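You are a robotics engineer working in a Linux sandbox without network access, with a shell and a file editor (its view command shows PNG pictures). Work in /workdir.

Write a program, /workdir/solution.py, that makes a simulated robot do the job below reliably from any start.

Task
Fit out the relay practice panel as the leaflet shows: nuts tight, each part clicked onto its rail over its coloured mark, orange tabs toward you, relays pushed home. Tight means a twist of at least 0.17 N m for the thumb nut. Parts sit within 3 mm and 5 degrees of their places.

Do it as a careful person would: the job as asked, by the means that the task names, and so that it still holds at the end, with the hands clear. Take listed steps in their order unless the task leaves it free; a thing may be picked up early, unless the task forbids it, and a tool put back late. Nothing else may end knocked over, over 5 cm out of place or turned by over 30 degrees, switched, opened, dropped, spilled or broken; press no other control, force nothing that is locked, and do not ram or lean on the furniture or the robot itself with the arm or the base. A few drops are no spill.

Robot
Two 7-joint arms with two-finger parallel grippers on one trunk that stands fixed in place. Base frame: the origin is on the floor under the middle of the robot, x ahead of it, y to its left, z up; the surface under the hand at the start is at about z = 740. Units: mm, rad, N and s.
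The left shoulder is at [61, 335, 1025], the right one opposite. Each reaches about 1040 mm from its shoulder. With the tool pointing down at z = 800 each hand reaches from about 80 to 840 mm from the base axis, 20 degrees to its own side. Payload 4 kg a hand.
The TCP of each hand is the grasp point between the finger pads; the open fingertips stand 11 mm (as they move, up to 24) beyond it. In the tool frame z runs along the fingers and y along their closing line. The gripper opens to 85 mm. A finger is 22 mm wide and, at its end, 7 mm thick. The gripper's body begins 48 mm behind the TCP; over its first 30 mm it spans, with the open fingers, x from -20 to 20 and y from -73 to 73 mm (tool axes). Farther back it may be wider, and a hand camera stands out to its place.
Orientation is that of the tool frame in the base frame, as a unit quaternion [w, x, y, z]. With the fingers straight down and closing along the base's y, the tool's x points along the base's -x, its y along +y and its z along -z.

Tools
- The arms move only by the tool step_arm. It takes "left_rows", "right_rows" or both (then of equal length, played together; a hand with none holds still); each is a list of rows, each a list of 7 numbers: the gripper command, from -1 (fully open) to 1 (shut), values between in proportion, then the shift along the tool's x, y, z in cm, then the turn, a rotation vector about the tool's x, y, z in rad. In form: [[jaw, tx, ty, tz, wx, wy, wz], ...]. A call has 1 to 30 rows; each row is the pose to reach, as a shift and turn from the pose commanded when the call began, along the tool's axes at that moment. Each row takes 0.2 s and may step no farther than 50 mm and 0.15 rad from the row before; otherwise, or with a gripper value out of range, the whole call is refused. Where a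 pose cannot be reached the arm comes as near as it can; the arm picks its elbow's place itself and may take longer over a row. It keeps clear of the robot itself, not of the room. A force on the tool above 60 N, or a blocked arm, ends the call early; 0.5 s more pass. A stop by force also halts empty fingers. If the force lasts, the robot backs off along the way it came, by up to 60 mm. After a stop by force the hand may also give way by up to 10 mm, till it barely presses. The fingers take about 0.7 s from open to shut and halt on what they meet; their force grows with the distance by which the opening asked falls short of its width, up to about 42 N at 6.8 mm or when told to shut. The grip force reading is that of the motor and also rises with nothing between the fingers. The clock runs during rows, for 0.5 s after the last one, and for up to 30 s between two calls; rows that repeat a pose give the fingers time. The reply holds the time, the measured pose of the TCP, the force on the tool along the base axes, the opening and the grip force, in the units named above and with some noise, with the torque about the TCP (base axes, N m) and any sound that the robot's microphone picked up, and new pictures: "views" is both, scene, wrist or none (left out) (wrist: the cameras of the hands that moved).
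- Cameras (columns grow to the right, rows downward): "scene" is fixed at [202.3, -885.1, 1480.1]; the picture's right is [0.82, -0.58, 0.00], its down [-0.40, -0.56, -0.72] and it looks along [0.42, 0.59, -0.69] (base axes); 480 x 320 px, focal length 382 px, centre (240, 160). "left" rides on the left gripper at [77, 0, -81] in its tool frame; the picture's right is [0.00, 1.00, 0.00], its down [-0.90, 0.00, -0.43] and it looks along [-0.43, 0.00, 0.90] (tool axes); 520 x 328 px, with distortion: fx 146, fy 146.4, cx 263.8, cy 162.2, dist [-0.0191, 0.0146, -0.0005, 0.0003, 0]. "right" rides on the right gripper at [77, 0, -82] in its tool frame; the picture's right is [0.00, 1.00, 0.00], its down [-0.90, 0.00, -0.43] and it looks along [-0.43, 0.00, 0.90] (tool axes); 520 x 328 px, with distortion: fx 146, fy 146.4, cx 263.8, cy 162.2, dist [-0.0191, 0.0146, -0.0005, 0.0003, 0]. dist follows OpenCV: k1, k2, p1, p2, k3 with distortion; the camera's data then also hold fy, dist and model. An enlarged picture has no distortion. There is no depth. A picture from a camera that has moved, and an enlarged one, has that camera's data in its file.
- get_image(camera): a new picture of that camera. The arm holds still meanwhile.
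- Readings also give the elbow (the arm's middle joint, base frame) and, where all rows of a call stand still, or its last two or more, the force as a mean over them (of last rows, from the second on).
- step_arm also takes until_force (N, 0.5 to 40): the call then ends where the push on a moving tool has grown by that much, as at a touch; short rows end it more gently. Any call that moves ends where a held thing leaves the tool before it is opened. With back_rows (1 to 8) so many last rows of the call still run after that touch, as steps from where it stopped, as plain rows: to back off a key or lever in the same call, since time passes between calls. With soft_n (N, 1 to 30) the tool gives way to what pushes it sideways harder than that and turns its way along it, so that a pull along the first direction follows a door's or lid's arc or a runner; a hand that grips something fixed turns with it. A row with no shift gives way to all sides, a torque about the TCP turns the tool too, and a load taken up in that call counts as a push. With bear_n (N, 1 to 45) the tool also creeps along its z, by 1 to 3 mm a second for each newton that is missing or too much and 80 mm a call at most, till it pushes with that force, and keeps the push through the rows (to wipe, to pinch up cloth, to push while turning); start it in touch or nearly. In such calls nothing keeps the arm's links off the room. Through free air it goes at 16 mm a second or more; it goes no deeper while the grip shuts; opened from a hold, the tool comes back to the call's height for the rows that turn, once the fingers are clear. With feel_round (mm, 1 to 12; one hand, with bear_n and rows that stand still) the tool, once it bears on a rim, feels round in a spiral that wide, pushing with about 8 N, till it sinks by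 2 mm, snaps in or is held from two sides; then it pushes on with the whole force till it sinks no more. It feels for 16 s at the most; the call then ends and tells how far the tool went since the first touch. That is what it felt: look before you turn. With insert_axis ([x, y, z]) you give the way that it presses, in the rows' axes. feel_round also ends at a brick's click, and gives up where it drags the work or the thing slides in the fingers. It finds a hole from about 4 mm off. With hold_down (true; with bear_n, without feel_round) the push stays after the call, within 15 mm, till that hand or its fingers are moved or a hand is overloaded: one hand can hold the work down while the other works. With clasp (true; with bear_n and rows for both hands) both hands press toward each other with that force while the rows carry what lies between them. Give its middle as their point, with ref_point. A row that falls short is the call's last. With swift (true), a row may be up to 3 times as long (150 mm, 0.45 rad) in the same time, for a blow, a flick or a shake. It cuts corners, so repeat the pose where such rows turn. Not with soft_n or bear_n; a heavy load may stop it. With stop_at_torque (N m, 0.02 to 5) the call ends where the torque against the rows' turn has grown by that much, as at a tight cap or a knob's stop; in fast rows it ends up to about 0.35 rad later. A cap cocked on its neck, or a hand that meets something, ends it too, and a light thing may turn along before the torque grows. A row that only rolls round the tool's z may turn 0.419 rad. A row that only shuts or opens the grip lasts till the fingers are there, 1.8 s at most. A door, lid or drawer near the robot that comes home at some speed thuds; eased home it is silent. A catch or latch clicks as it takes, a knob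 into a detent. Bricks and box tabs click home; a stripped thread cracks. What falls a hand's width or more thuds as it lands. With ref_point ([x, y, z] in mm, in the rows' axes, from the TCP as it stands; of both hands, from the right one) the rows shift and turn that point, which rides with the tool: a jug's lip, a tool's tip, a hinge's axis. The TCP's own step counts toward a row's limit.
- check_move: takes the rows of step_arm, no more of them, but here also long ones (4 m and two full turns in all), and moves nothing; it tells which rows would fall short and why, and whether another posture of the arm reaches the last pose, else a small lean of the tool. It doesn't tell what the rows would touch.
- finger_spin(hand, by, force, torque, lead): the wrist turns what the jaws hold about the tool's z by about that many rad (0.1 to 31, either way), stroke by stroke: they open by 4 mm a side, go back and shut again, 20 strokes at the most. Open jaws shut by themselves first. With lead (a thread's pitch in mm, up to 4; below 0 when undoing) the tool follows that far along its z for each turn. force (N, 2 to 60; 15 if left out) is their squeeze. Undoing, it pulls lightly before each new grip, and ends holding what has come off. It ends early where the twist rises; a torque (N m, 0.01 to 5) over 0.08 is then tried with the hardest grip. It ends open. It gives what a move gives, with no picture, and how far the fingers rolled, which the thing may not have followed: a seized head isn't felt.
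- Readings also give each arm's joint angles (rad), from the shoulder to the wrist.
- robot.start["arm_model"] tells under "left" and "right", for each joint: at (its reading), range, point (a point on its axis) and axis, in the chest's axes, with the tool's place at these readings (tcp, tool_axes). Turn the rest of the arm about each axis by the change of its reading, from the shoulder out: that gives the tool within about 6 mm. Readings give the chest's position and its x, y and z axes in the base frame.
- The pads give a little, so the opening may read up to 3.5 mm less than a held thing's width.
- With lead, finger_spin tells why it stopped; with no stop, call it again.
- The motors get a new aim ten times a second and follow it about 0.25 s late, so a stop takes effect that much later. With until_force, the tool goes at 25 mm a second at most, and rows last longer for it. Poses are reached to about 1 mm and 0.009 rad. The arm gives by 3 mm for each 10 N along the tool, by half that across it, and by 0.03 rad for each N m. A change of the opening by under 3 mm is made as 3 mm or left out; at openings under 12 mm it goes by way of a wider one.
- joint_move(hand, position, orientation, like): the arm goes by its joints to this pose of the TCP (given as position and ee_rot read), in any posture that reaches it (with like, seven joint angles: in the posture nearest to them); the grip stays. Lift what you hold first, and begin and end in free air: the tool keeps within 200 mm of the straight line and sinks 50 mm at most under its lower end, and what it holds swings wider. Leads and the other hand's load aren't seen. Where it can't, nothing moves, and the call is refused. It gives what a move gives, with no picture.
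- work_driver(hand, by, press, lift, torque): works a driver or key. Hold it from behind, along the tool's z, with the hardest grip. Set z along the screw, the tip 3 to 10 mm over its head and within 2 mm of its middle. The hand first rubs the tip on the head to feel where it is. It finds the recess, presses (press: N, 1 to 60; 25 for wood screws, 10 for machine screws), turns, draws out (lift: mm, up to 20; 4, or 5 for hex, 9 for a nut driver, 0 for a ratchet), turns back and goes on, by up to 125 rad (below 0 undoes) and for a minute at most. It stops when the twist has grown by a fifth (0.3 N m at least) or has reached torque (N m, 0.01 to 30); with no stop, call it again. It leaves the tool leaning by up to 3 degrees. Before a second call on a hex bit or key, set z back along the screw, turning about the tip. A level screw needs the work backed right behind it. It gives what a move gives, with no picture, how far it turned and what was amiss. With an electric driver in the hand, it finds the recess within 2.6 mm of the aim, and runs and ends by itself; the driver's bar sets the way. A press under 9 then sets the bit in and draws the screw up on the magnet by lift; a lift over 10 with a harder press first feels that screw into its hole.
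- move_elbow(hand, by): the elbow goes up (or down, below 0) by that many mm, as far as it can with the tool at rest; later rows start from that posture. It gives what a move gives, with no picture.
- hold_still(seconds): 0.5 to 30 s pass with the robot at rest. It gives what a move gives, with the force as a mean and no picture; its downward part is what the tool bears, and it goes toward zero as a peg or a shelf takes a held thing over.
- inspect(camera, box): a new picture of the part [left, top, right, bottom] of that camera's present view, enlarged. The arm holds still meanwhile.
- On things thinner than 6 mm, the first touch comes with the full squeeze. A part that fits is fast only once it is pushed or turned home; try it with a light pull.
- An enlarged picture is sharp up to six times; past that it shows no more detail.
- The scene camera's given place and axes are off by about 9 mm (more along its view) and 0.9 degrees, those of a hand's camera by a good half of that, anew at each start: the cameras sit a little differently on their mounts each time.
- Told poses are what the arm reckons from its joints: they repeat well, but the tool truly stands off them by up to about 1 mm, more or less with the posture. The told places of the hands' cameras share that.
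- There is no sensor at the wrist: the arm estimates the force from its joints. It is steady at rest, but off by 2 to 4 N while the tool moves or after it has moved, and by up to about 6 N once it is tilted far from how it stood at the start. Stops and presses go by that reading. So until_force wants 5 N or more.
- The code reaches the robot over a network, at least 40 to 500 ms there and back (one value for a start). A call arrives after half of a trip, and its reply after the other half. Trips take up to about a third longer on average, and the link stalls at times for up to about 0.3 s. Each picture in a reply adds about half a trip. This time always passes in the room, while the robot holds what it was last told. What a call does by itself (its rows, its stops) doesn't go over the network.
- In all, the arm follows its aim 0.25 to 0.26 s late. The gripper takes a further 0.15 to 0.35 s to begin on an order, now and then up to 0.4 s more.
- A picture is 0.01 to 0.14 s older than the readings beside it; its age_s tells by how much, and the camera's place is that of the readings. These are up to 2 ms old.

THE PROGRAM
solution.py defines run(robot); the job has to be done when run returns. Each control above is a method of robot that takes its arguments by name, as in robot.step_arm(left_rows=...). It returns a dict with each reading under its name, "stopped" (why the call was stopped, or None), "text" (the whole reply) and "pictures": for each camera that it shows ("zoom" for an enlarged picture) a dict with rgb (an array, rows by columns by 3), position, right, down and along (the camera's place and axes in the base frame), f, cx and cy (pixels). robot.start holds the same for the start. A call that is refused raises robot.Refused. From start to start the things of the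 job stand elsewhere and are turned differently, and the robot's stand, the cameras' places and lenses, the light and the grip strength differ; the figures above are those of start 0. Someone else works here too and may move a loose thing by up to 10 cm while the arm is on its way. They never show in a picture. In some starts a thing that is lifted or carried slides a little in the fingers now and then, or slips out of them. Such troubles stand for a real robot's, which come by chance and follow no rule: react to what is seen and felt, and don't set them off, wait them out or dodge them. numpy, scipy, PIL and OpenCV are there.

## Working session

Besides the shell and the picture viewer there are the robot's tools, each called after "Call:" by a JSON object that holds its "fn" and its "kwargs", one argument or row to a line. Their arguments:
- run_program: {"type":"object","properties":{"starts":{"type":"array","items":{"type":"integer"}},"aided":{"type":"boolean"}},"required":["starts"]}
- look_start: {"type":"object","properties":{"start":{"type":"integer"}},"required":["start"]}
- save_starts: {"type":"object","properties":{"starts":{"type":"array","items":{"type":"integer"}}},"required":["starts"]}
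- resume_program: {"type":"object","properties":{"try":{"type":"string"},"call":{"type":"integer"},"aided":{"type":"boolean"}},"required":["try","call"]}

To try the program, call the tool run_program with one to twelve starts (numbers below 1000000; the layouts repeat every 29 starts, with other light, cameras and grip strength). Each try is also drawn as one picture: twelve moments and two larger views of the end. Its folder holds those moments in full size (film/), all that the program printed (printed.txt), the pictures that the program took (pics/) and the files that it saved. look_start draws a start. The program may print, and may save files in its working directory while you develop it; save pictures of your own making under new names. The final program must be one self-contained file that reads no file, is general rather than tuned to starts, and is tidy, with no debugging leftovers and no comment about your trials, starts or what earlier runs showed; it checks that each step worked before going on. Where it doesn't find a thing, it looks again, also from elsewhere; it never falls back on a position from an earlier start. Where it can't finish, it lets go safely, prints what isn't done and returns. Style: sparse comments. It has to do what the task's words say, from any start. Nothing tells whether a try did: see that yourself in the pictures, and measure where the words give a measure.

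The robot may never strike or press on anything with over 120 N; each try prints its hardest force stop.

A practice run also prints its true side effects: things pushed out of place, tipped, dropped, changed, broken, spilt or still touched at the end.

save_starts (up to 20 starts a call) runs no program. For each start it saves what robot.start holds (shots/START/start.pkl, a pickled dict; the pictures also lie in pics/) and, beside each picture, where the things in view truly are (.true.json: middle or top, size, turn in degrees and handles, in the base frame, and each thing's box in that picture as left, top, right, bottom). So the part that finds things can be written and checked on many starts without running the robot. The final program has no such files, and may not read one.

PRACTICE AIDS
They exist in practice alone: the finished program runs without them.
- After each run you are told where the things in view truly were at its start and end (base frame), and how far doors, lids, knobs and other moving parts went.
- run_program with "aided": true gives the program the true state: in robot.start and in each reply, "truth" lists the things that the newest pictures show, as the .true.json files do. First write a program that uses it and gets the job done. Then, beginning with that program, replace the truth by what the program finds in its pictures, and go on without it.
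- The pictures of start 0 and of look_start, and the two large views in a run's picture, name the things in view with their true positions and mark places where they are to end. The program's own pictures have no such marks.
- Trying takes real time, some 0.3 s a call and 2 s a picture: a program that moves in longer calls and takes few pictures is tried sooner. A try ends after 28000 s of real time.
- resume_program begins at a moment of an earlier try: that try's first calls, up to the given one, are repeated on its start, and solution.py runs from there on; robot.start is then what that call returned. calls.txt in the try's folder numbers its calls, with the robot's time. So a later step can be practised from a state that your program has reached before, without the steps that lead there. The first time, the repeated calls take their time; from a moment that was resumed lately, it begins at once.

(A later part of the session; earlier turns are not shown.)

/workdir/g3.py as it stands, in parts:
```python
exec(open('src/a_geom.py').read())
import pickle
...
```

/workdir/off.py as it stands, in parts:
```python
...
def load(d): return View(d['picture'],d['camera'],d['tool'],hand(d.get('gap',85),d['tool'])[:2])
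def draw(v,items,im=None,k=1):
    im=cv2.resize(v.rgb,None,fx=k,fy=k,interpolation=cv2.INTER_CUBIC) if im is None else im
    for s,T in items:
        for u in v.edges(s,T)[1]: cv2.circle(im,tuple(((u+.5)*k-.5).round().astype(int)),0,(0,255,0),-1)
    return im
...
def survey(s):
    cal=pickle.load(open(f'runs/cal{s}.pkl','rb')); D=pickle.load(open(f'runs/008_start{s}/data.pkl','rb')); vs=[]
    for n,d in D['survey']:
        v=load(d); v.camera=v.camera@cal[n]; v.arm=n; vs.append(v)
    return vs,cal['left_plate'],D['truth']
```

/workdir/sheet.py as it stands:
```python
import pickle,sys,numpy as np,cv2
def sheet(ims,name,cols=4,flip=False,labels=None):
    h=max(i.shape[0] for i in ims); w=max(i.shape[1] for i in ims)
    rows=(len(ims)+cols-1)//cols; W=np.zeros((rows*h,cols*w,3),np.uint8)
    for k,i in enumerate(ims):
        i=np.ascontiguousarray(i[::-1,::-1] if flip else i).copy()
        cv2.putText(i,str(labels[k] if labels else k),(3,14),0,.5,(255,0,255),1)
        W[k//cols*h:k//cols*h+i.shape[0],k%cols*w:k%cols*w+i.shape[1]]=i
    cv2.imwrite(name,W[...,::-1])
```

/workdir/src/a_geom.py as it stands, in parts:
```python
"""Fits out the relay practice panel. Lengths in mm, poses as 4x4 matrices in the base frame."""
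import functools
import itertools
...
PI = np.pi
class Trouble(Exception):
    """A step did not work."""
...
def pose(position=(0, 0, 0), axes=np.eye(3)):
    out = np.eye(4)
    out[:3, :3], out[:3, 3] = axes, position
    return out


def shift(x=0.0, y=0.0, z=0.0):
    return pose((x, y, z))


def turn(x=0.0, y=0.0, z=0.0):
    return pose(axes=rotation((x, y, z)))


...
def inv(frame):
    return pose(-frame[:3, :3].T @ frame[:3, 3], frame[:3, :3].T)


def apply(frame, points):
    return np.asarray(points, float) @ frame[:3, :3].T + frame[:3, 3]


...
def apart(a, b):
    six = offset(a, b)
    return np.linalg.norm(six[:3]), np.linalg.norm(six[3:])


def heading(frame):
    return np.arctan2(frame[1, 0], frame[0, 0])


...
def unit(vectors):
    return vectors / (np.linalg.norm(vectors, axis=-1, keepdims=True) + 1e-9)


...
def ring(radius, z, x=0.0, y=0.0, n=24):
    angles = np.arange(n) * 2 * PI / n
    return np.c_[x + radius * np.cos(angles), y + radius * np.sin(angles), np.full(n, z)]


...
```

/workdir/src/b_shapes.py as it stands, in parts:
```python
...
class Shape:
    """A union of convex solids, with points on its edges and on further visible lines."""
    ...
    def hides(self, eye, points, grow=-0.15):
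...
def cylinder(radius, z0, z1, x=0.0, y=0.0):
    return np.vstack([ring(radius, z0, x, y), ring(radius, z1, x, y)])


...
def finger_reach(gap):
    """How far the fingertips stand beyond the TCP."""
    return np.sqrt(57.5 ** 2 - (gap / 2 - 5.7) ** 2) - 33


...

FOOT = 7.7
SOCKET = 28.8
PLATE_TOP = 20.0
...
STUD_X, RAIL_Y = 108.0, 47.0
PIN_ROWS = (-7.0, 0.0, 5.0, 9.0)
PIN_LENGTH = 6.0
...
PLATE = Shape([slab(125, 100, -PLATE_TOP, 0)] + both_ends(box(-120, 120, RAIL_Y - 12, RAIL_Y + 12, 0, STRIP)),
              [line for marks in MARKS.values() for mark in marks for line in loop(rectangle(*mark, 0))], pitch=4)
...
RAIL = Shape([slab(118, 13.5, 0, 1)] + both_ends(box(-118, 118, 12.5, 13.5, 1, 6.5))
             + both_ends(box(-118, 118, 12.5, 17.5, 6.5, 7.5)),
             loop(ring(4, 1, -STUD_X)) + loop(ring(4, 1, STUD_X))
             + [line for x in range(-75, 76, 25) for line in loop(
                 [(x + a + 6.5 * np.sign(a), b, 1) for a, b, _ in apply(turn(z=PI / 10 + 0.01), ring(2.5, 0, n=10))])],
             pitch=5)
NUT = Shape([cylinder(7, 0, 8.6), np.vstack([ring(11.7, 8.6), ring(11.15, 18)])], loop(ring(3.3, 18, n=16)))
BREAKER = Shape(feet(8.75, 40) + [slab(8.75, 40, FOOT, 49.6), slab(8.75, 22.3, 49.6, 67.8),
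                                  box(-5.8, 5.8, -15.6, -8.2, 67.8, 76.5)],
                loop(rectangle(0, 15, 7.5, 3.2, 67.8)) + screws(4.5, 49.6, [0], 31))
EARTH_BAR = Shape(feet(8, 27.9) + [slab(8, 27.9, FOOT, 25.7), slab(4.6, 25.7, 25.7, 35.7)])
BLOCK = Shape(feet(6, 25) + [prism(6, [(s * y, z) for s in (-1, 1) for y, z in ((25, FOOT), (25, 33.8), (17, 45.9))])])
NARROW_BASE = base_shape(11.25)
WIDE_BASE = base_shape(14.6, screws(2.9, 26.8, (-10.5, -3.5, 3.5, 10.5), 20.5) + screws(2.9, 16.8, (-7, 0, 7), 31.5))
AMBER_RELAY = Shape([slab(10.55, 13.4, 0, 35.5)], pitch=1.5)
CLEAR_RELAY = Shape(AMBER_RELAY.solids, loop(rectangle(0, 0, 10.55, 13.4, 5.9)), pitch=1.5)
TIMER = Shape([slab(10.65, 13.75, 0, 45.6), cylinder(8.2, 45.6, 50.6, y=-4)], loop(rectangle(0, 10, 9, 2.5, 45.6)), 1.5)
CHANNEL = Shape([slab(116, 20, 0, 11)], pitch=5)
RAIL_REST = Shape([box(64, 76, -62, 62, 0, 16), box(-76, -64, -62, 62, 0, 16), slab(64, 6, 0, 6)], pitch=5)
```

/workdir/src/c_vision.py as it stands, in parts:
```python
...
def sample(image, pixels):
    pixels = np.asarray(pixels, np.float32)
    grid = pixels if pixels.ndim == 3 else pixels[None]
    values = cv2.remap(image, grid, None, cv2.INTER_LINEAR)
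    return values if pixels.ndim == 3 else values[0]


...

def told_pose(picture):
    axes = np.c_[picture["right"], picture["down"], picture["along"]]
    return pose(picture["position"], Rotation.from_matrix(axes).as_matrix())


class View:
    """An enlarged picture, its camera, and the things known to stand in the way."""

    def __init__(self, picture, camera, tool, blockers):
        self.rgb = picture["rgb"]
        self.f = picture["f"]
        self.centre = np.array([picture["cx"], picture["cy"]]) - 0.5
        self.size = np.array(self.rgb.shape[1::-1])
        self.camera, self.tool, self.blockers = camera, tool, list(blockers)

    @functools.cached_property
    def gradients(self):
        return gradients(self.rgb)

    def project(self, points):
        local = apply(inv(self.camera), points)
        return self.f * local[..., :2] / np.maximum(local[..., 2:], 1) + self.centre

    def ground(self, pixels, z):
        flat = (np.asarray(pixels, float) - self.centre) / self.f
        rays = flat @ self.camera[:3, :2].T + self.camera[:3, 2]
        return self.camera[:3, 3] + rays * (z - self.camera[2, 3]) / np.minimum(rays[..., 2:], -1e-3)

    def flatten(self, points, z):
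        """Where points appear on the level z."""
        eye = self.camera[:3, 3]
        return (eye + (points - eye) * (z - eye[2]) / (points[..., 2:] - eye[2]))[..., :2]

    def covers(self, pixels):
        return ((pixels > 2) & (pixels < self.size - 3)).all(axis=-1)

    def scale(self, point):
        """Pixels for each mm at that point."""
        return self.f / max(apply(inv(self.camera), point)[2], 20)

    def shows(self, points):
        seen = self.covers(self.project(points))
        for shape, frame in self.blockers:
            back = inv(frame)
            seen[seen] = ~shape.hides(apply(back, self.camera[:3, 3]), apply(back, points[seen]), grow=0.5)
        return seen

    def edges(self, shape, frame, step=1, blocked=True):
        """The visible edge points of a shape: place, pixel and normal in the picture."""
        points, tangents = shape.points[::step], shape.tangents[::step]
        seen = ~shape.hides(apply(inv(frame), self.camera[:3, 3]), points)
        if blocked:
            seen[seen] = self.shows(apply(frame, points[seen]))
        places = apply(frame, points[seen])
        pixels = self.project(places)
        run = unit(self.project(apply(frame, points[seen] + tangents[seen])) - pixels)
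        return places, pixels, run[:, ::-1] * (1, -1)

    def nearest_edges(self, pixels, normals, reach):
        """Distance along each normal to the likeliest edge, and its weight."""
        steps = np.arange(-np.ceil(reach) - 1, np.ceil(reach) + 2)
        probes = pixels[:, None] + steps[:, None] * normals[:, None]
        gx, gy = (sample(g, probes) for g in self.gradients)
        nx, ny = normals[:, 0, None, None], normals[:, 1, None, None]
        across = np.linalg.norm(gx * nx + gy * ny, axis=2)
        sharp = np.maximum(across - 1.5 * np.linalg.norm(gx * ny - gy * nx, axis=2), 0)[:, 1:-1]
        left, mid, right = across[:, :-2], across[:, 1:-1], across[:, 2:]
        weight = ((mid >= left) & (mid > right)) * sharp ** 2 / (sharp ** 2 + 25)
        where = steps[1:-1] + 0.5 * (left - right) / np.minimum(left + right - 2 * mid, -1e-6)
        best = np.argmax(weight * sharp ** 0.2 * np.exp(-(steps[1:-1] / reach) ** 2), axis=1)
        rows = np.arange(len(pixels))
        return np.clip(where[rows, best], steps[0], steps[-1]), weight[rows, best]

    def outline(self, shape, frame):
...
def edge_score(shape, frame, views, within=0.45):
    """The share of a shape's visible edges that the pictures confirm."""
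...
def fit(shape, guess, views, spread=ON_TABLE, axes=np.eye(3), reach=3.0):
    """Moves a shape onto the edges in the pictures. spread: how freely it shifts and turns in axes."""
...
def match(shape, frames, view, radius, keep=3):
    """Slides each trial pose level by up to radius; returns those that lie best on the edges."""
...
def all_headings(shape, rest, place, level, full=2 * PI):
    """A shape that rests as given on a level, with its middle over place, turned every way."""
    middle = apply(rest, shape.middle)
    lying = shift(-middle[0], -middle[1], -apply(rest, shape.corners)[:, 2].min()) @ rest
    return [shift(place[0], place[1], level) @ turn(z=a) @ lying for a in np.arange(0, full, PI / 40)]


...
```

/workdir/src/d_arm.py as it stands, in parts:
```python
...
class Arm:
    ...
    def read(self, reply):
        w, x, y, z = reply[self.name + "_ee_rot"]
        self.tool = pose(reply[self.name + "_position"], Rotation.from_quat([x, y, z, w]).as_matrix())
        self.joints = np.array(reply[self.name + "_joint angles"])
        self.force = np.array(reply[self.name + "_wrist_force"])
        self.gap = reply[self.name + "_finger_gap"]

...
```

View /workdir/v/a.png

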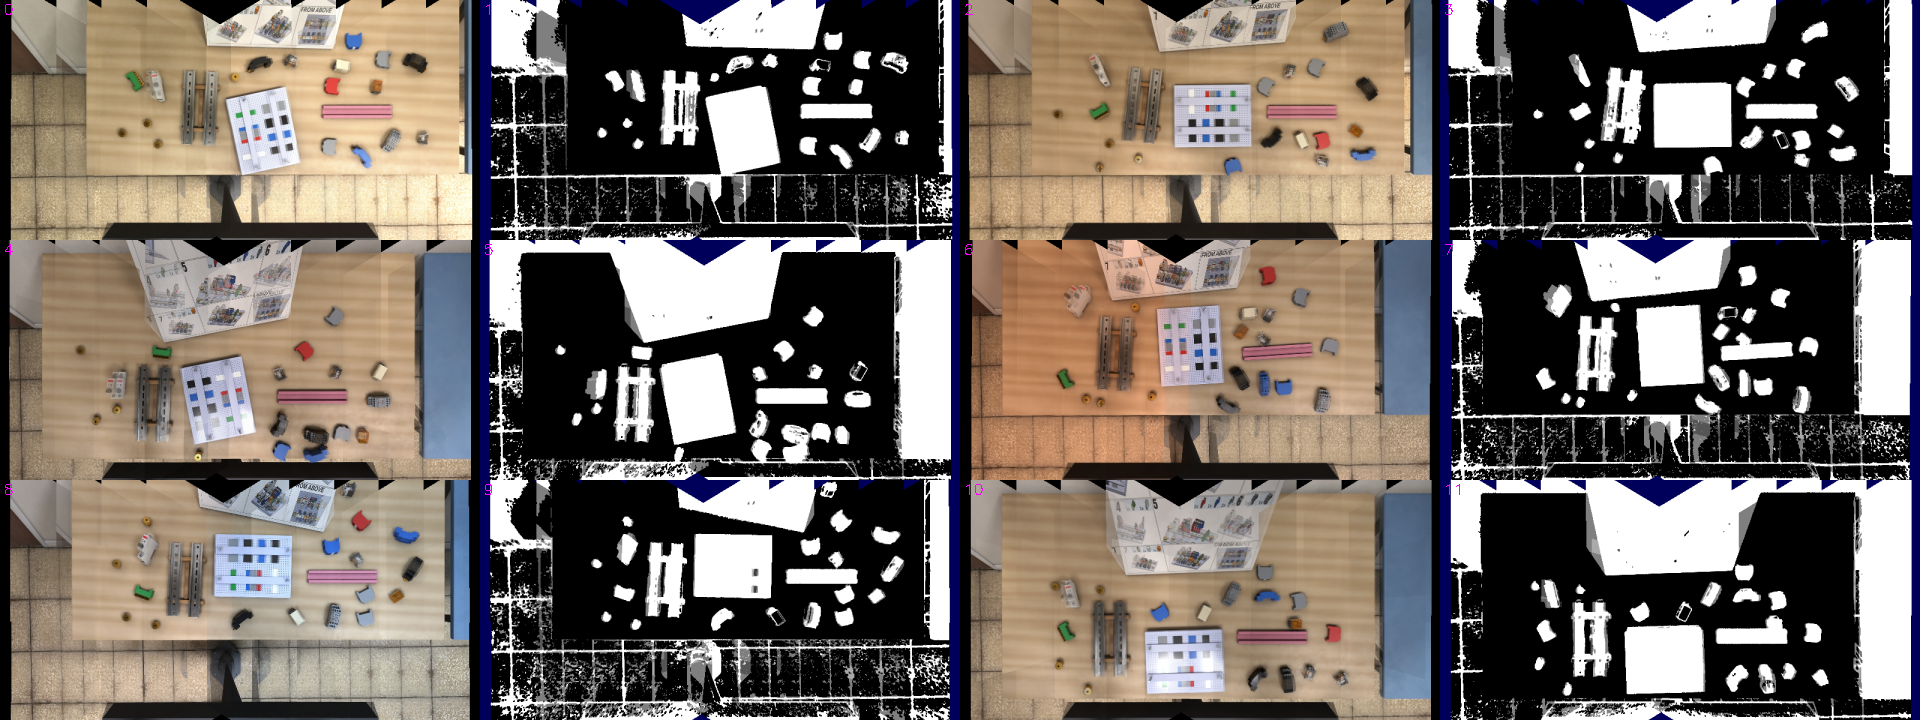

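```bash
cd /workdir && cat > src/e_survey.py <<'EOF'


# ---------------------------------------------------------------- finding things

CELL = 2.0
MAP_CORNER = np.array([150.0, -860.0])
MAP = MAP_CORNER + CELL * np.dstack(np.mgrid[:460, :860])


def tint(rgb):
    """Log red over green, log blue over green, and log green."""
    red, green, blue = np.moveaxis(np.log(np.asarray(rgb, np.float32) + 8), -1, 0)
    return np.stack([red - green, blue - green, green], -1)


def wood_tint(views):
    return np.median(np.vstack([tint(view.rgb[::6, ::6]).reshape(-1, 3) for view in views]), axis=0)


def against_wood(view):
    """A picture's tints less that of the bare table, and where it shows something else."""
    tints = tint(cv2.GaussianBlur(view.rgb, (0, 0), 1.2)) - view.wood
    slope = np.hypot(*(cv2.Sobel(tints[..., 2], cv2.CV_32F, 1 - k, k, scale=1 / 8) for k in (0, 1)))
    odd = (np.hypot(1.3 * tints[..., 0], tints[..., 1]) > 0.17) | (slope * view.scale(view.ground(view.size / 2, TABLE)) > 0.07)
    odd = cv2.morphologyEx(odd.astype(np.uint8), cv2.MORPH_CLOSE, np.ones((5, 5)))
    if odd.mean() < 0.95:
        tints -= np.median(tints[::3, ::3][odd[::3, ::3] == 0], axis=0)
    return tints, odd


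def disc(radius):
    return cv2.getStructuringElement(cv2.MORPH_ELLIPSE, (2 * int(radius / CELL) + 1,) * 2)


def footprint(items, margin=0.0):
    mask = np.zeros(MAP.shape[:2], np.uint8)
    for shape, frame in items:
        for solid in shape.solids:
            cells = (apply(frame, solid)[:, :2] - MAP_CORNER)[:, ::-1] / CELL
            cv2.fillConvexPoly(mask, cv2.convexHull(cells.round().astype(np.int32)), 1)
    return cv2.dilate(mask, disc(margin)) > 0


def depth_in(mask):
    return CELL * cv2.distanceTransform(mask.astype(np.uint8), cv2.DIST_L2, cv2.DIST_MASK_PRECISE)


def clutter_map(views):
    """For each cell of the table, the share of pictures that show no bare wood there; nan if none shows it."""
    cells = np.dstack([MAP, np.full(MAP.shape[:2], TABLE + 6)])
    seen, odd = np.zeros((2, *MAP.shape[:2]))
    for view in views:
        hidden = cv2.dilate(sum(view.outline(*blocker) for blocker in view.blockers[:2]), np.ones((25, 25)))
        pixels = np.clip(view.project(cells), -9, 9999)
        shown = view.covers(pixels) & (sample(hidden, pixels) == 0)
        seen += shown
        odd += shown * sample(view.odd, pixels)
    return odd / np.where(seen > 0, seen, np.nan)


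def largest_patch(mask):
    labels, count = ndimage.label(mask)
    if not count:
        raise Trouble("the table is not in view")
    return labels == 1 + np.bincount(labels.ravel())[1:].argmax()


def table_top(clutter):
    """The cells of the table: unlike the tiled floor it has long runs of one colour."""
    top = np.ones(clutter.shape, bool)
    for axis, kernel in ((1, (3, 101)), (0, (101, 3))):
        runs = cv2.morphologyEx((clutter < 0.3).astype(np.uint8), cv2.MORPH_OPEN, np.ones(kernel), borderValue=0)
        span = np.nonzero((largest_patch(clutter < 0.3) & (runs > 0)).any(axis))[0]
        index = np.indices(top.shape)[1 - axis]
        top &= (index >= span[0]) & (index <= span[-1])
    return top


def find_leaflet(mask):
    """The pose of the leaflet's foot: the longest side of the largest patch that faces the robot."""
    patch = largest_patch(cv2.morphologyEx(mask.astype(np.uint8), cv2.MORPH_OPEN, disc(20)))
    hull = ConvexHull(MAP[patch])
    ends = hull.points[hull.simplices]
    outward = hull.equations[(np.linalg.norm(ends[:, 0] - ends[:, 1], axis=1) * -hull.equations[:, 0]).argmax()]
    along = np.array([outward[1], -outward[0]])
    foot = hull.points[hull.points @ outward[:2] + outward[2] > -20] @ along
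    middle = along * (foot.min() + foot.max()) / 2 - outward[:2] * outward[2]
    return shift(*middle, TABLE) @ turn(z=np.arctan2(-outward[1], -outward[0]))
EOF
python3 - <<'EOF'
p='src/b_shapes.py'; s=open(p).read()
s=s.replace("FOOT = 7.7\n","TABLE = 740.0\nFOOT = 7.7\n")
s+="LEAFLET = Shape([np.array([(x, y, z) for y in (-212, 212) for x, z in ((0, 0), (110, 280), (220, 0))], float)], pitch=5)\n"
open(p,'w').write(s)
EOF
cat >> off.py <<'EOF'
def prep(vs):
    for n in ('left','right'):
        my=[v for v in vs if v.arm==n]; w=wood_tint(my[1::3])
        for v in my: v.wood=w; v.tints,v.odd=against_wood(v)
EOF
cat > g16.py <<'EOF'
exec(open('off.py').read())
ims=[]
for s in (0,1,2,6,9,13,20,26):
    vs,P,tr=survey(s); t=time.time(); prep(vs); C=clutter_map(vs); top=table_top(C)
    Lf=find_leaflet((C>.7)&top&~footprint([(PLATE,P)],15))
    print(s,MAP[top].min(0),MAP[top].max(0),Lf[:2,3],np.degrees(heading(Lf)).round(),'%.1f'%(time.time()-t))
    if s in (9,26):
        for v in (vs[5],vs[17],vs[26]): ims.append(draw(v,[(LEAFLET,Lf)]))
sheet([cv2.dilate(i,np.ones((1,1))) for i in ims],'v/a.png',3)
EOF
python3 g16.py
```

```text
0 [ 380. -726.] [936. 512.] [ 800.23 -151.5 ] -2.0 1.1
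1 [ 380. -678.] [944. 566.] [801.83 -73.29] 4.0 1.0
2 [ 332. -528.] [946. 718.] [760.27  96.65] 11.0 1.0
6 [ 430. -726.] [946. 544.] [ 616. -387.] 0.0 1.0
9 [ 234. -578.] [918. 662.] [658.83  45.2 ] 11.0 0.9
13 [ 380. -578.] [942. 662.] [778.3   84.14] 6.0 1.0
20 [ 430. -678.] [948. 636.] [ 819.03 -108.7 ] -11.0 1.0
26 [ 234. -576.] [918. 664.] [650.6   35.32] 2.0 1.0
```

View /workdir/v/a.png

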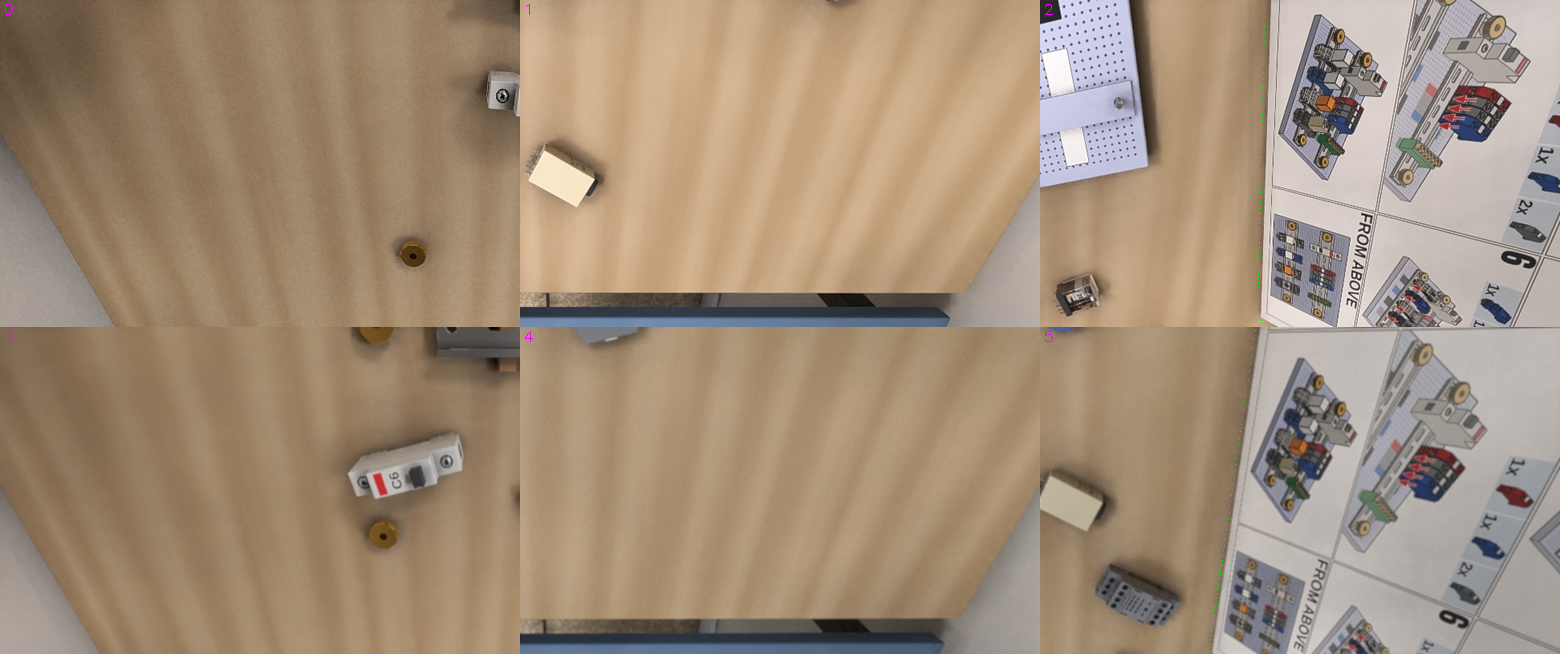

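```bash
cd /workdir && python3 - <<'EOF'
p='src/c_vision.py'; s=open(p).read()
s=s.replace('''    def __init__(self, picture, camera, tool, blockers):
''','''    def __init__(self, picture, camera, tool, blockers, wood=0.0):
''').replace('''list(blockers)

    @functools.cached_property
    def gradients(self):
        return gradients(self.rgb)
''','''list(blockers)
        self.wood = wood

    @functools.lru_cache(6)
    def gradients(self):
        return gradients(self.rgb)

    @functools.cached_property
    def odd(self):
        """Where the picture shows something other than bare wood."""
        tints = tint(cv2.GaussianBlur(self.rgb, (0, 0), 1.2)) - self.wood
        slope = np.hypot(*(cv2.Sobel(tints[..., 2], -1, 1 - k, k, scale=1 / 8) for k in (0, 1)))
        slope *= min(2.0, self.scale(self.ground(self.size / 2, TABLE)))
        odd = (np.hypot(1.3 * tints[..., 0], tints[..., 1]) > 0.17) | (slope > 0.07)
        return cv2.morphologyEx(odd.astype(np.uint8), cv2.MORPH_CLOSE, np.ones((5, 5)))

    def colour(self, mask):
        """The tint within a mask, against that of the table."""
        bare = self.rgb[::4, ::4][self.odd[::4, ::4] == 0]
        table = np.median(tint(bare), axis=0) if len(bare) > 300 else self.wood
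        return np.median(tint(self.rgb[mask > 0]), axis=0) - table if mask.any() else np.zeros(3)
''').replace("for g in self.gradients)","for g in self.gradients())")
s=s.replace('''def told_pose''','''def tint(rgb):
    """Log red over green, log blue over green, and log green."""
    red, green, blue = np.moveaxis(np.log(np.asarray(rgb, np.float32) + 8), -1, 0)
    return np.stack([red - green, blue - green, green], -1)


def told_pose''',1)
s=s.replace('''    def edges(self, shape, frame, step=1, blocked=True):
        """The visible edge points of a shape: place, pixel and normal in the picture."""
        points, tangents = shape.points[::step], shape.tangents[::step]
        seen = ~shape.hides(apply(inv(frame), self.camera[:3, 3]), points)
        if blocked:
            seen[seen] = self.shows(apply(frame, points[seen]))
        places = apply(frame, points[seen])
        pixels = self.project(places)
        run = unit(self.project(apply(frame, points[seen] + tangents[seen])) - pixels)
''','''    def shows_on(self, shape, frame, points):
        seen = ~shape.hides(apply(inv(frame), self.camera[:3, 3]), points)
        seen[seen] = self.shows(apply(frame, points[seen]))
        return seen

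    def edges(self, shape, frame):
        """The visible edge points of a shape: place, pixel and normal in the picture."""
        seen = self.shows_on(shape, frame, shape.points)
        places = apply(frame, shape.points[seen])
        pixels = self.project(places)
        run = unit(self.project(apply(frame, (shape.points + shape.tangents)[seen])) - pixels)
''')
open(p,'w').write(s)
p='src/e_survey.py'; s=open(p).read()
i=s.index('def tint'); j=s.index('def disc')
s=s[:i]+'''def wood_tint(views):
    return np.median(np.vstack([tint(view.rgb[::6, ::6]).reshape(-1, 3) for view in views]), axis=0)


'''+s[j:]
s+='''

def best_views(views, point, radius, count=2):
    """The pictures that show the surroundings of a point most steeply."""
    rim = ring(radius, 0, n=12) + point

    def merit(view):
        return view.shows(rim).mean() + 0.3 * unit(view.camera[:3, 3] - point)[2]

    return sorted((view for view in views if view.shows(point[None])[0]), key=merit, reverse=True)[:count]


def colour_match(kind, colour, slack=1.0):
    return np.exp(-0.5 * np.sum(((colour - kind.colour) / (slack * kind.colour_spread)) ** 2))


def likeness(kind, frame, views):
    """How well edges, colour and a bare rim bear out that this thing lies here."""
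    colours, rims = [], []
    for view in views:
        mask = view.outline(kind.shape, frame)
        beyond = cv2.distanceTransform(1 - mask, cv2.DIST_L2, 3) / view.scale(frame[:3, 3])
        rim = (beyond > 5) & (beyond < 10)
        rims.append(view.odd[rim].sum() / max(rim.sum(), 1))
        colours.append(colour_match(kind, view.colour(mask)))
    return edge_score(kind.shape, frame, views) * (0.3 + 0.7 * np.mean(colours)) * (1 - 0.5 * np.mean(rims))


def identify(kinds, place, views, level=TABLE, radius=25):
    """The likeliest thing near a place, with its likeness."""
    fits, best = {}, (0.0, None)
    for kind in kinds:
        if kind.shape not in fits:
            trials = [frame for rest in kind.rests for frame in
                      match(kind.shape, all_headings(kind.shape, rest, place, level), views[0], radius, keep=2)]
            trials.sort(key=lambda frame: -edge_score(kind.shape, frame, views, 1.5))
            fits[kind.shape] = [fit(kind.shape, frame, views)[0] for frame in trials[:4]]
        for frame in fits[kind.shape]:
            score = likeness(kind, frame, views)
            if score > best[0]:
                best = score, Thing(kind, frame)
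    if best[1]:
        best[1].orient(views)
    return best


def find_things(kinds, mask, views):
    """Identifies what lies in each patch of a mask; gives (likeness, thing) pairs."""
    mask, found = ndimage.binary_fill_holes(mask), []
    while (depth := depth_in(mask)).max() >= 7 and len(found) < 40:
        place = np.r_[MAP[np.unravel_index(depth.argmax(), depth.shape)], TABLE + 10]
        reach = min(depth.max(), 30)
        blob = Shape([cylinder(reach, -10, 10)], pitch=8), pose(place)
        mask &= ~footprint([blob], 6)
        near = best_views(views, place, 50)
        if near:
            colours = [view.colour(view.outline(*blob)) for view in near]
            likely = [kind for kind in kinds if max(colour_match(kind, colour, 2) for colour in colours) > 0.3]
            score, thing = identify(likely, place, near, radius=32)
            if score > 0.2:
                mask &= ~footprint([thing.body], 9)
                found.append((score, thing))
    return sorted(found, key=lambda item: -item[0])
'''
open(p,'w').write(s)
open('src/d_kinds.py','w').write('''

# ---------------------------------------------------------------- kinds of parts

X, Y, Z = np.eye(3)
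UPRIGHT, ON_SIDE, ON_END, OVERTURNED = np.eye(4), turn(y=PI / 2), turn(x=PI / 2), turn(y=PI)
HALF_TURN = [np.eye(4), turn(z=PI)]
TILTS = (0, 0.25, -0.25, 0.5, -0.5, 0.75, -0.75)

Grip = collections.namedtuple("Grip", "tool width cost")


def pinch(closing, approach, tip, width, cost=0.0):
    """Tool poses in a part's frame, both ways round and tilted, with the fingers no deeper than tip."""
    grips = []
    for flip, tilt in itertools.product(HALF_TURN, TILTS):
        straight = pose(tip - 6 * approach, np.c_[np.cross(closing, approach), closing, approach]) @ flip
        deeper = (6 - 11 * abs(np.sin(tilt))) / np.cos(tilt)
        grips.append(Grip(straight @ turn(y=tilt) @ shift(z=deeper - finger_reach(width)), width, cost + 4 * abs(tilt)))
    return grips


def side_pinch(closing, across, depth, z, width, cost=0.0):
    return [grip for way in (across, -across) for grip in pinch(closing, way, way * depth + z * Z, width, cost)]


def patch_cue(points, weights, bias):
    """Evidence from -1 to 1 that some points of a part have a telling tint."""
    def cue(shape, frame, view):
        seen = points[view.shows_on(shape, frame, points)]
        if not len(seen):
            return 0.0
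        tints = tint(sample(view.rgb, view.project(apply(frame, seen)))) - view.wood
        return np.clip(tints @ weights + bias, -1, 1).sum() / (len(seen) + 1)
    return cue


def pin_cue(shape, frame, view):
    """Evidence from -1 to 1 that a relay's uneven pin rows run as its pose says."""
    ys, zs = np.arange(-11.5, 11.6, 0.25), np.arange(-5.25, -1, 0.5)
    rows = np.searchsorted(ys, PIN_ROWS)
    evidence = 0.0
    for x in (-6.6, 6.6):
        grid = np.dstack(np.broadcast_arrays(x, ys[None], zs[:, None]))
        grid = grid[view.shows_on(shape, frame, grid[:, len(ys) // 2])]
        if len(grid) > 2 and view.scale(frame[:3, 3]) > 2.5:
            levels = tint(sample(view.rgb, view.project(apply(frame, grid))))[..., 2]
            ridge = ndimage.maximum_filter1d(abs(levels - ndimage.median_filter(levels, (1, 11))).mean(0), 5)
            right, mirrored = np.sort(ridge[rows])[:2].sum(), np.sort(ridge[::-1][rows])[:2].sum()
            evidence += 0.5 * (right - mirrored) / (right + mirrored + 0.1)
    return evidence


def spots(xs, ys, zs):
    return np.array(list(itertools.product(xs, ys, zs)), float)


DARK = (0, 0, -2.5), -1.6
TAB_CUE = patch_cue(np.vstack([spots((-3.5, 3.5), (-38.5, -40.5), (1.2, 3.6)), spots((-2, 2), (-42,), (1.2, 3.6)),
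                               spots((-5, 5), (-38.5, -39.5, -40.5), (2.4,))]), (2, -2, 0), -1.1)


class Kind:
    """twins: turns that leave a part the same; guises: turns that only its cues tell apart."""

    def __init__(self, shape, colour, spread, rests, grips, twins=HALF_TURN[:1], guises=HALF_TURN[:1], cues=()):
        self.shape, self.colour, self.colour_spread = shape, np.array(colour), np.array(spread)
        self.rests, self.grips, self.twins, self.guises, self.cues = rests, grips, twins, guises, cues


def block_kind(colour, spread):
    grips = (pinch(Y, -Z, (6.5, 0, 22.5), 50) + pinch(Y, -Z, (-6.5, 0, 22.5), 50) + side_pinch(Y, X, 4, 7.5, 50)
             + side_pinch(Z, X, 4, 26.8, 38.2, 1) + side_pinch(X, Y, -10, 8, 12, 1) + pinch(X, Z, 20 * Z, 12, 1))
    return Kind(BLOCK, colour, spread, [ON_SIDE, UPRIGHT, ON_END, OVERTURNED], grips, twins=HALF_TURN)


def base_kind(shape, colour, spread):
    width = np.ptp(shape.corners[:, 0])
    grips = (pinch(X, -Z, 13 * Z, width) + pinch(Y, -Z, 18.5 * Z, 52, 1.5) + pinch(X, Z, 20 * Z, width)
             + side_pinch(Y, X, 6, 30.3, 52) + side_pinch(Z, X, 6, 18.25, 21.1, 1))
    return Kind(shape, colour, spread, [ON_SIDE, UPRIGHT, OVERTURNED], grips, guises=HALF_TURN, cues=[TAB_CUE])


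def relay_kind(shape, colour, spread, end_cue):
    thick, wide, high = np.ptp(shape.solids[0], axis=0)
    top = shape.corners[:, 2].max()
    grips = (pinch(Y, -Z, 19.5 * Z, wide) + pinch(X, -Z, 19.5 * Z, thick, 1.5) + pinch(Y, Z, 12 * Z, wide)
             + side_pinch(Y, X, 5, 4, wide) + side_pinch(X, Y, 2, 4, thick)
             + side_pinch(Z, X, 7, (top - PIN_LENGTH) / 2, top + PIN_LENGTH, 6))
    guises = HALF_TURN + [shift(z=high) @ turn(x=PI), shift(z=high) @ turn(y=PI)]
    rests = [rest @ guise for rest in (ON_SIDE, ON_END) for guise in HALF_TURN] + [OVERTURNED, UPRIGHT]
    return Kind(shape, colour, spread, rests, grips, guises=guises, cues=[end_cue, pin_cue])


KINDS = {
    "rail": Kind(RAIL, (-0.1, 0.15, -0.3), (0.2, 0.3, 2), [UPRIGHT, OVERTURNED],
                 [grip for x in (0, -35, 35) for grip in pinch(Y, -Z, (x, 0, 1), 35, abs(x) / 25)]
                 + pinch(Y, Z, (35, 0, 5.5), 27), twins=HALF_TURN),
    "thumb nut": Kind(NUT, (0.15, -0.7, -0.6), (0.2, 0.4, 0.9), [UPRIGHT, OVERTURNED, ON_SIDE],
                      [grip for way in ring(1, 0, n=12)[:6] for grip in pinch(way, -Z, 8.5 * Z, 23)
                       + pinch(way, Z, 5.5 * Z, 14)] + side_pinch(Y, X, 4, -5.5, 14),
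                      twins=[turn(z=a) for a in np.arange(12) * PI / 6]),
    "circuit breaker": Kind(BREAKER, (-0.13, 0.2, 0), (0.12, 0.15, 0.5), [UPRIGHT, ON_SIDE],
                            pinch(X, -Z, 42 * Z, 17.5) + pinch(Y, -Z, 53 * Z, 44.6, 1.5) + side_pinch(Y, X, 6, 63, 44.6),
                            guises=HALF_TURN, cues=[patch_cue(spots((-4, 0, 4), (14, 16), (67.8,)), (3, 0, 0), -0.7),
                                                    patch_cue(spots((-5.8, 0, 5.8), (-13, -11), (73, 76.5)), *DARK)]),
    "earth bar": Kind(EARTH_BAR, (-0.9, -0.3, -0.5), (0.45, 0.3, 0.6), [ON_SIDE, UPRIGHT],
                      pinch(X, -Z, 13 * Z, 16) + pinch(Y, -Z, 13 * Z, 56, 1.5) + side_pinch(Y, X, 5.5, 13, 56)
                      + side_pinch(Z, X, 5.5, 22.7, 30, 1), twins=HALF_TURN),
    "red block": block_kind((1.0, 0.2, -1.1), (0.5, 0.3, 0.8)),
    "grey block": block_kind((-0.15, 0.22, -0.35), (0.12, 0.15, 0.5)),
    "blue block": block_kind((-0.75, 0.8, -0.55), (0.35, 0.35, 0.6)),
    "narrow black base": base_kind(NARROW_BASE, (-0.08, 0.12, -1.4), (0.15, 0.2, 0.5)),
    "blue base": base_kind(NARROW_BASE, (-0.7, 0.75, -0.55), (0.35, 0.35, 0.6)),
    "wide black base": base_kind(WIDE_BASE, (-0.08, 0.12, -1.5), (0.15, 0.2, 0.45)),
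    "grey base": base_kind(WIDE_BASE, (-0.12, 0.17, -0.6), (0.15, 0.2, 0.45)),
    "clear relay": relay_kind(CLEAR_RELAY, (-0.03, 0.05, -0.45), (0.15, 0.2, 0.6), patch_cue(
        np.vstack([spots((-10.55, 0, 10.55), (-11, -3, 2.5, 11), (0, 3)), spots((-5, 5), (-13.4, 13.4), (3,))]), *DARK)),
    "amber relay": relay_kind(AMBER_RELAY, (0.4, -0.7, -0.7), (0.25, 0.4, 0.6),
                              patch_cue(spots((-9, -2, 2, 9), (-11, -3, 2.5, 11), (0,)), (-2, 2, -1), -0.2)),
    "timer": relay_kind(TIMER, (-0.08, 0, 0.1), (0.1, 0.15, 0.4), patch_cue(
        np.vstack([spots((-8.2, -4, 0, 4, 8.2), (-4,), (48, 50.6)), spots((0,), (-12.2, 4.2), (48,))]), *DARK)),
}
CHANNEL_KIND = Kind(CHANNEL, (0.3, 0.35, -0.35), (0.2, 0.2, 0.6), [UPRIGHT], [])


class Thing:
    """A part, where it is, and what the pictures so far say for each of its guises."""

    def __init__(self, kind, frame):
        self.kind, self.shape, self.frame = kind, kind.shape, frame
        self.votes = np.zeros(len(kind.guises))

    @property
    def body(self):
        return self.shape, self.frame

    @property
    def middle(self):
        return apply(self.frame, self.shape.middle)

    def orient(self, views):
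        """Turns the pose the way round that the cues favour; tells whether that changed it."""
        for view, cue in itertools.product(views, self.kind.cues):
            self.votes += view.scale(self.middle) * np.array([cue(self.shape, self.frame @ guise, view)
                                                              for guise in self.kind.guises])
        best = int(self.votes.argmax())
        self.frame = self.frame @ self.kind.guises[best]
        self.votes = self.votes[np.arange(len(self.votes)) ^ best]
        return best != 0
''')
p='src/a_geom.py'; s=open(p).read(); s=s.replace("import functools","import collections\nimport functools"); open(p,'w').write(s)
p='src/b_shapes.py'; s=open(p).read(); s=s.replace("(-7.0, 0.0, 5.0, 9.0)","(-7.0, 5.0, 9.0)"); open(p,'w').write(s)
p='off.py'; s=open(p).read(); s=s.replace("; v.tints,v.odd=against_wood(v)",""); s+="NAME={k:n for n,k in KINDS.items()}\n"; open(p,'w').write(s)
EOF
cat > g16.py <<'EOF'
exec(open('off.py').read())
st=pickle.load(open('shots/0/start.pkl','rb')); p=st['pictures']['scene']; v=View(p,told_pose(p),np.eye(4),[])
Lf=shift(800,-151.5,740)@turn(z=-.035); e=apply(inv(Lf),v.camera[:3,3])
for px in ((337,50),(276,137)): g=apply(inv(Lf),v.ground(px,740)); print(e+(g-e)*(-212-e[1])/(g[1]-e[1]))
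cols=collections.defaultdict(list)
for s in (0,1,2,6,9,13,20,26):
    vs,P,tr=survey(s); t=time.time(); prep(vs); C=clutter_map(vs); top=table_top(C)
    rails=[(RAIL,shift(*t['centre'])@turn(z=np.radians(t['yaw']))) for t in tr if 'mounting' in t['name']]
    m=(C>.7)&(depth_in(top)>3)&~footprint([(PLATE,P)]+rails+[(RAIL_REST,(rails[0][1]+rails[1][1])/2)],10)
    if s!=6: m&=~footprint([(LEAFLET,find_leaflet(m))],8)
    ch=largest_patch(m&(MAP[...,0]<750)); m&=~ch
    f=find_things(list(KINDS.values())[1:],m,vs)
    print(s,'%.0fs'%(time.time()-t),len(f),' '.join('%s %.2f'%(''.join(w[:3] for w in NAME[th.kind].split()),sc) for sc,th in f))
    for t in tr[3:]:
        sc,th=min(f,key=lambda x:np.linalg.norm(x[1].middle-t['centre']))
        if np.linalg.norm(th.middle-t['centre'])>2.5 or NAME[th.kind].split()[0]!=t['name'].split()[0]: print('    !',t['name'],NAME[th.kind],th.middle-t['centre'],th.votes)
    for sc,th in f:
        if sc>.3: cols[NAME[th.kind]]+=[v.colour(v.outline(*th.body)) for v in best_views(vs,th.middle,50,3)]
for n,c in cols.items(): print(n,len(c),np.median(c,0),np.min(c,0),np.max(c,0))
EOF
python3 g16.py
```

```text
Still running in the background as job /tmp/bash_jobs.1000/9c980e11b19d (pid 2932).
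```

```bash
cd /workdir; J=/tmp/bash_jobs.1000/9c980e11b19d; ls $J; cat $J/rc 2>/dev/null; tail -c 6000 $J/stdout; tail -c 2000 $J/stderr; ps aux | grep python | head
```

```text
pid
stderr
stdout
waiter
agent     2963  0.0  0.0   4320  2672 ?        S    07:03   0:00 grep python
```

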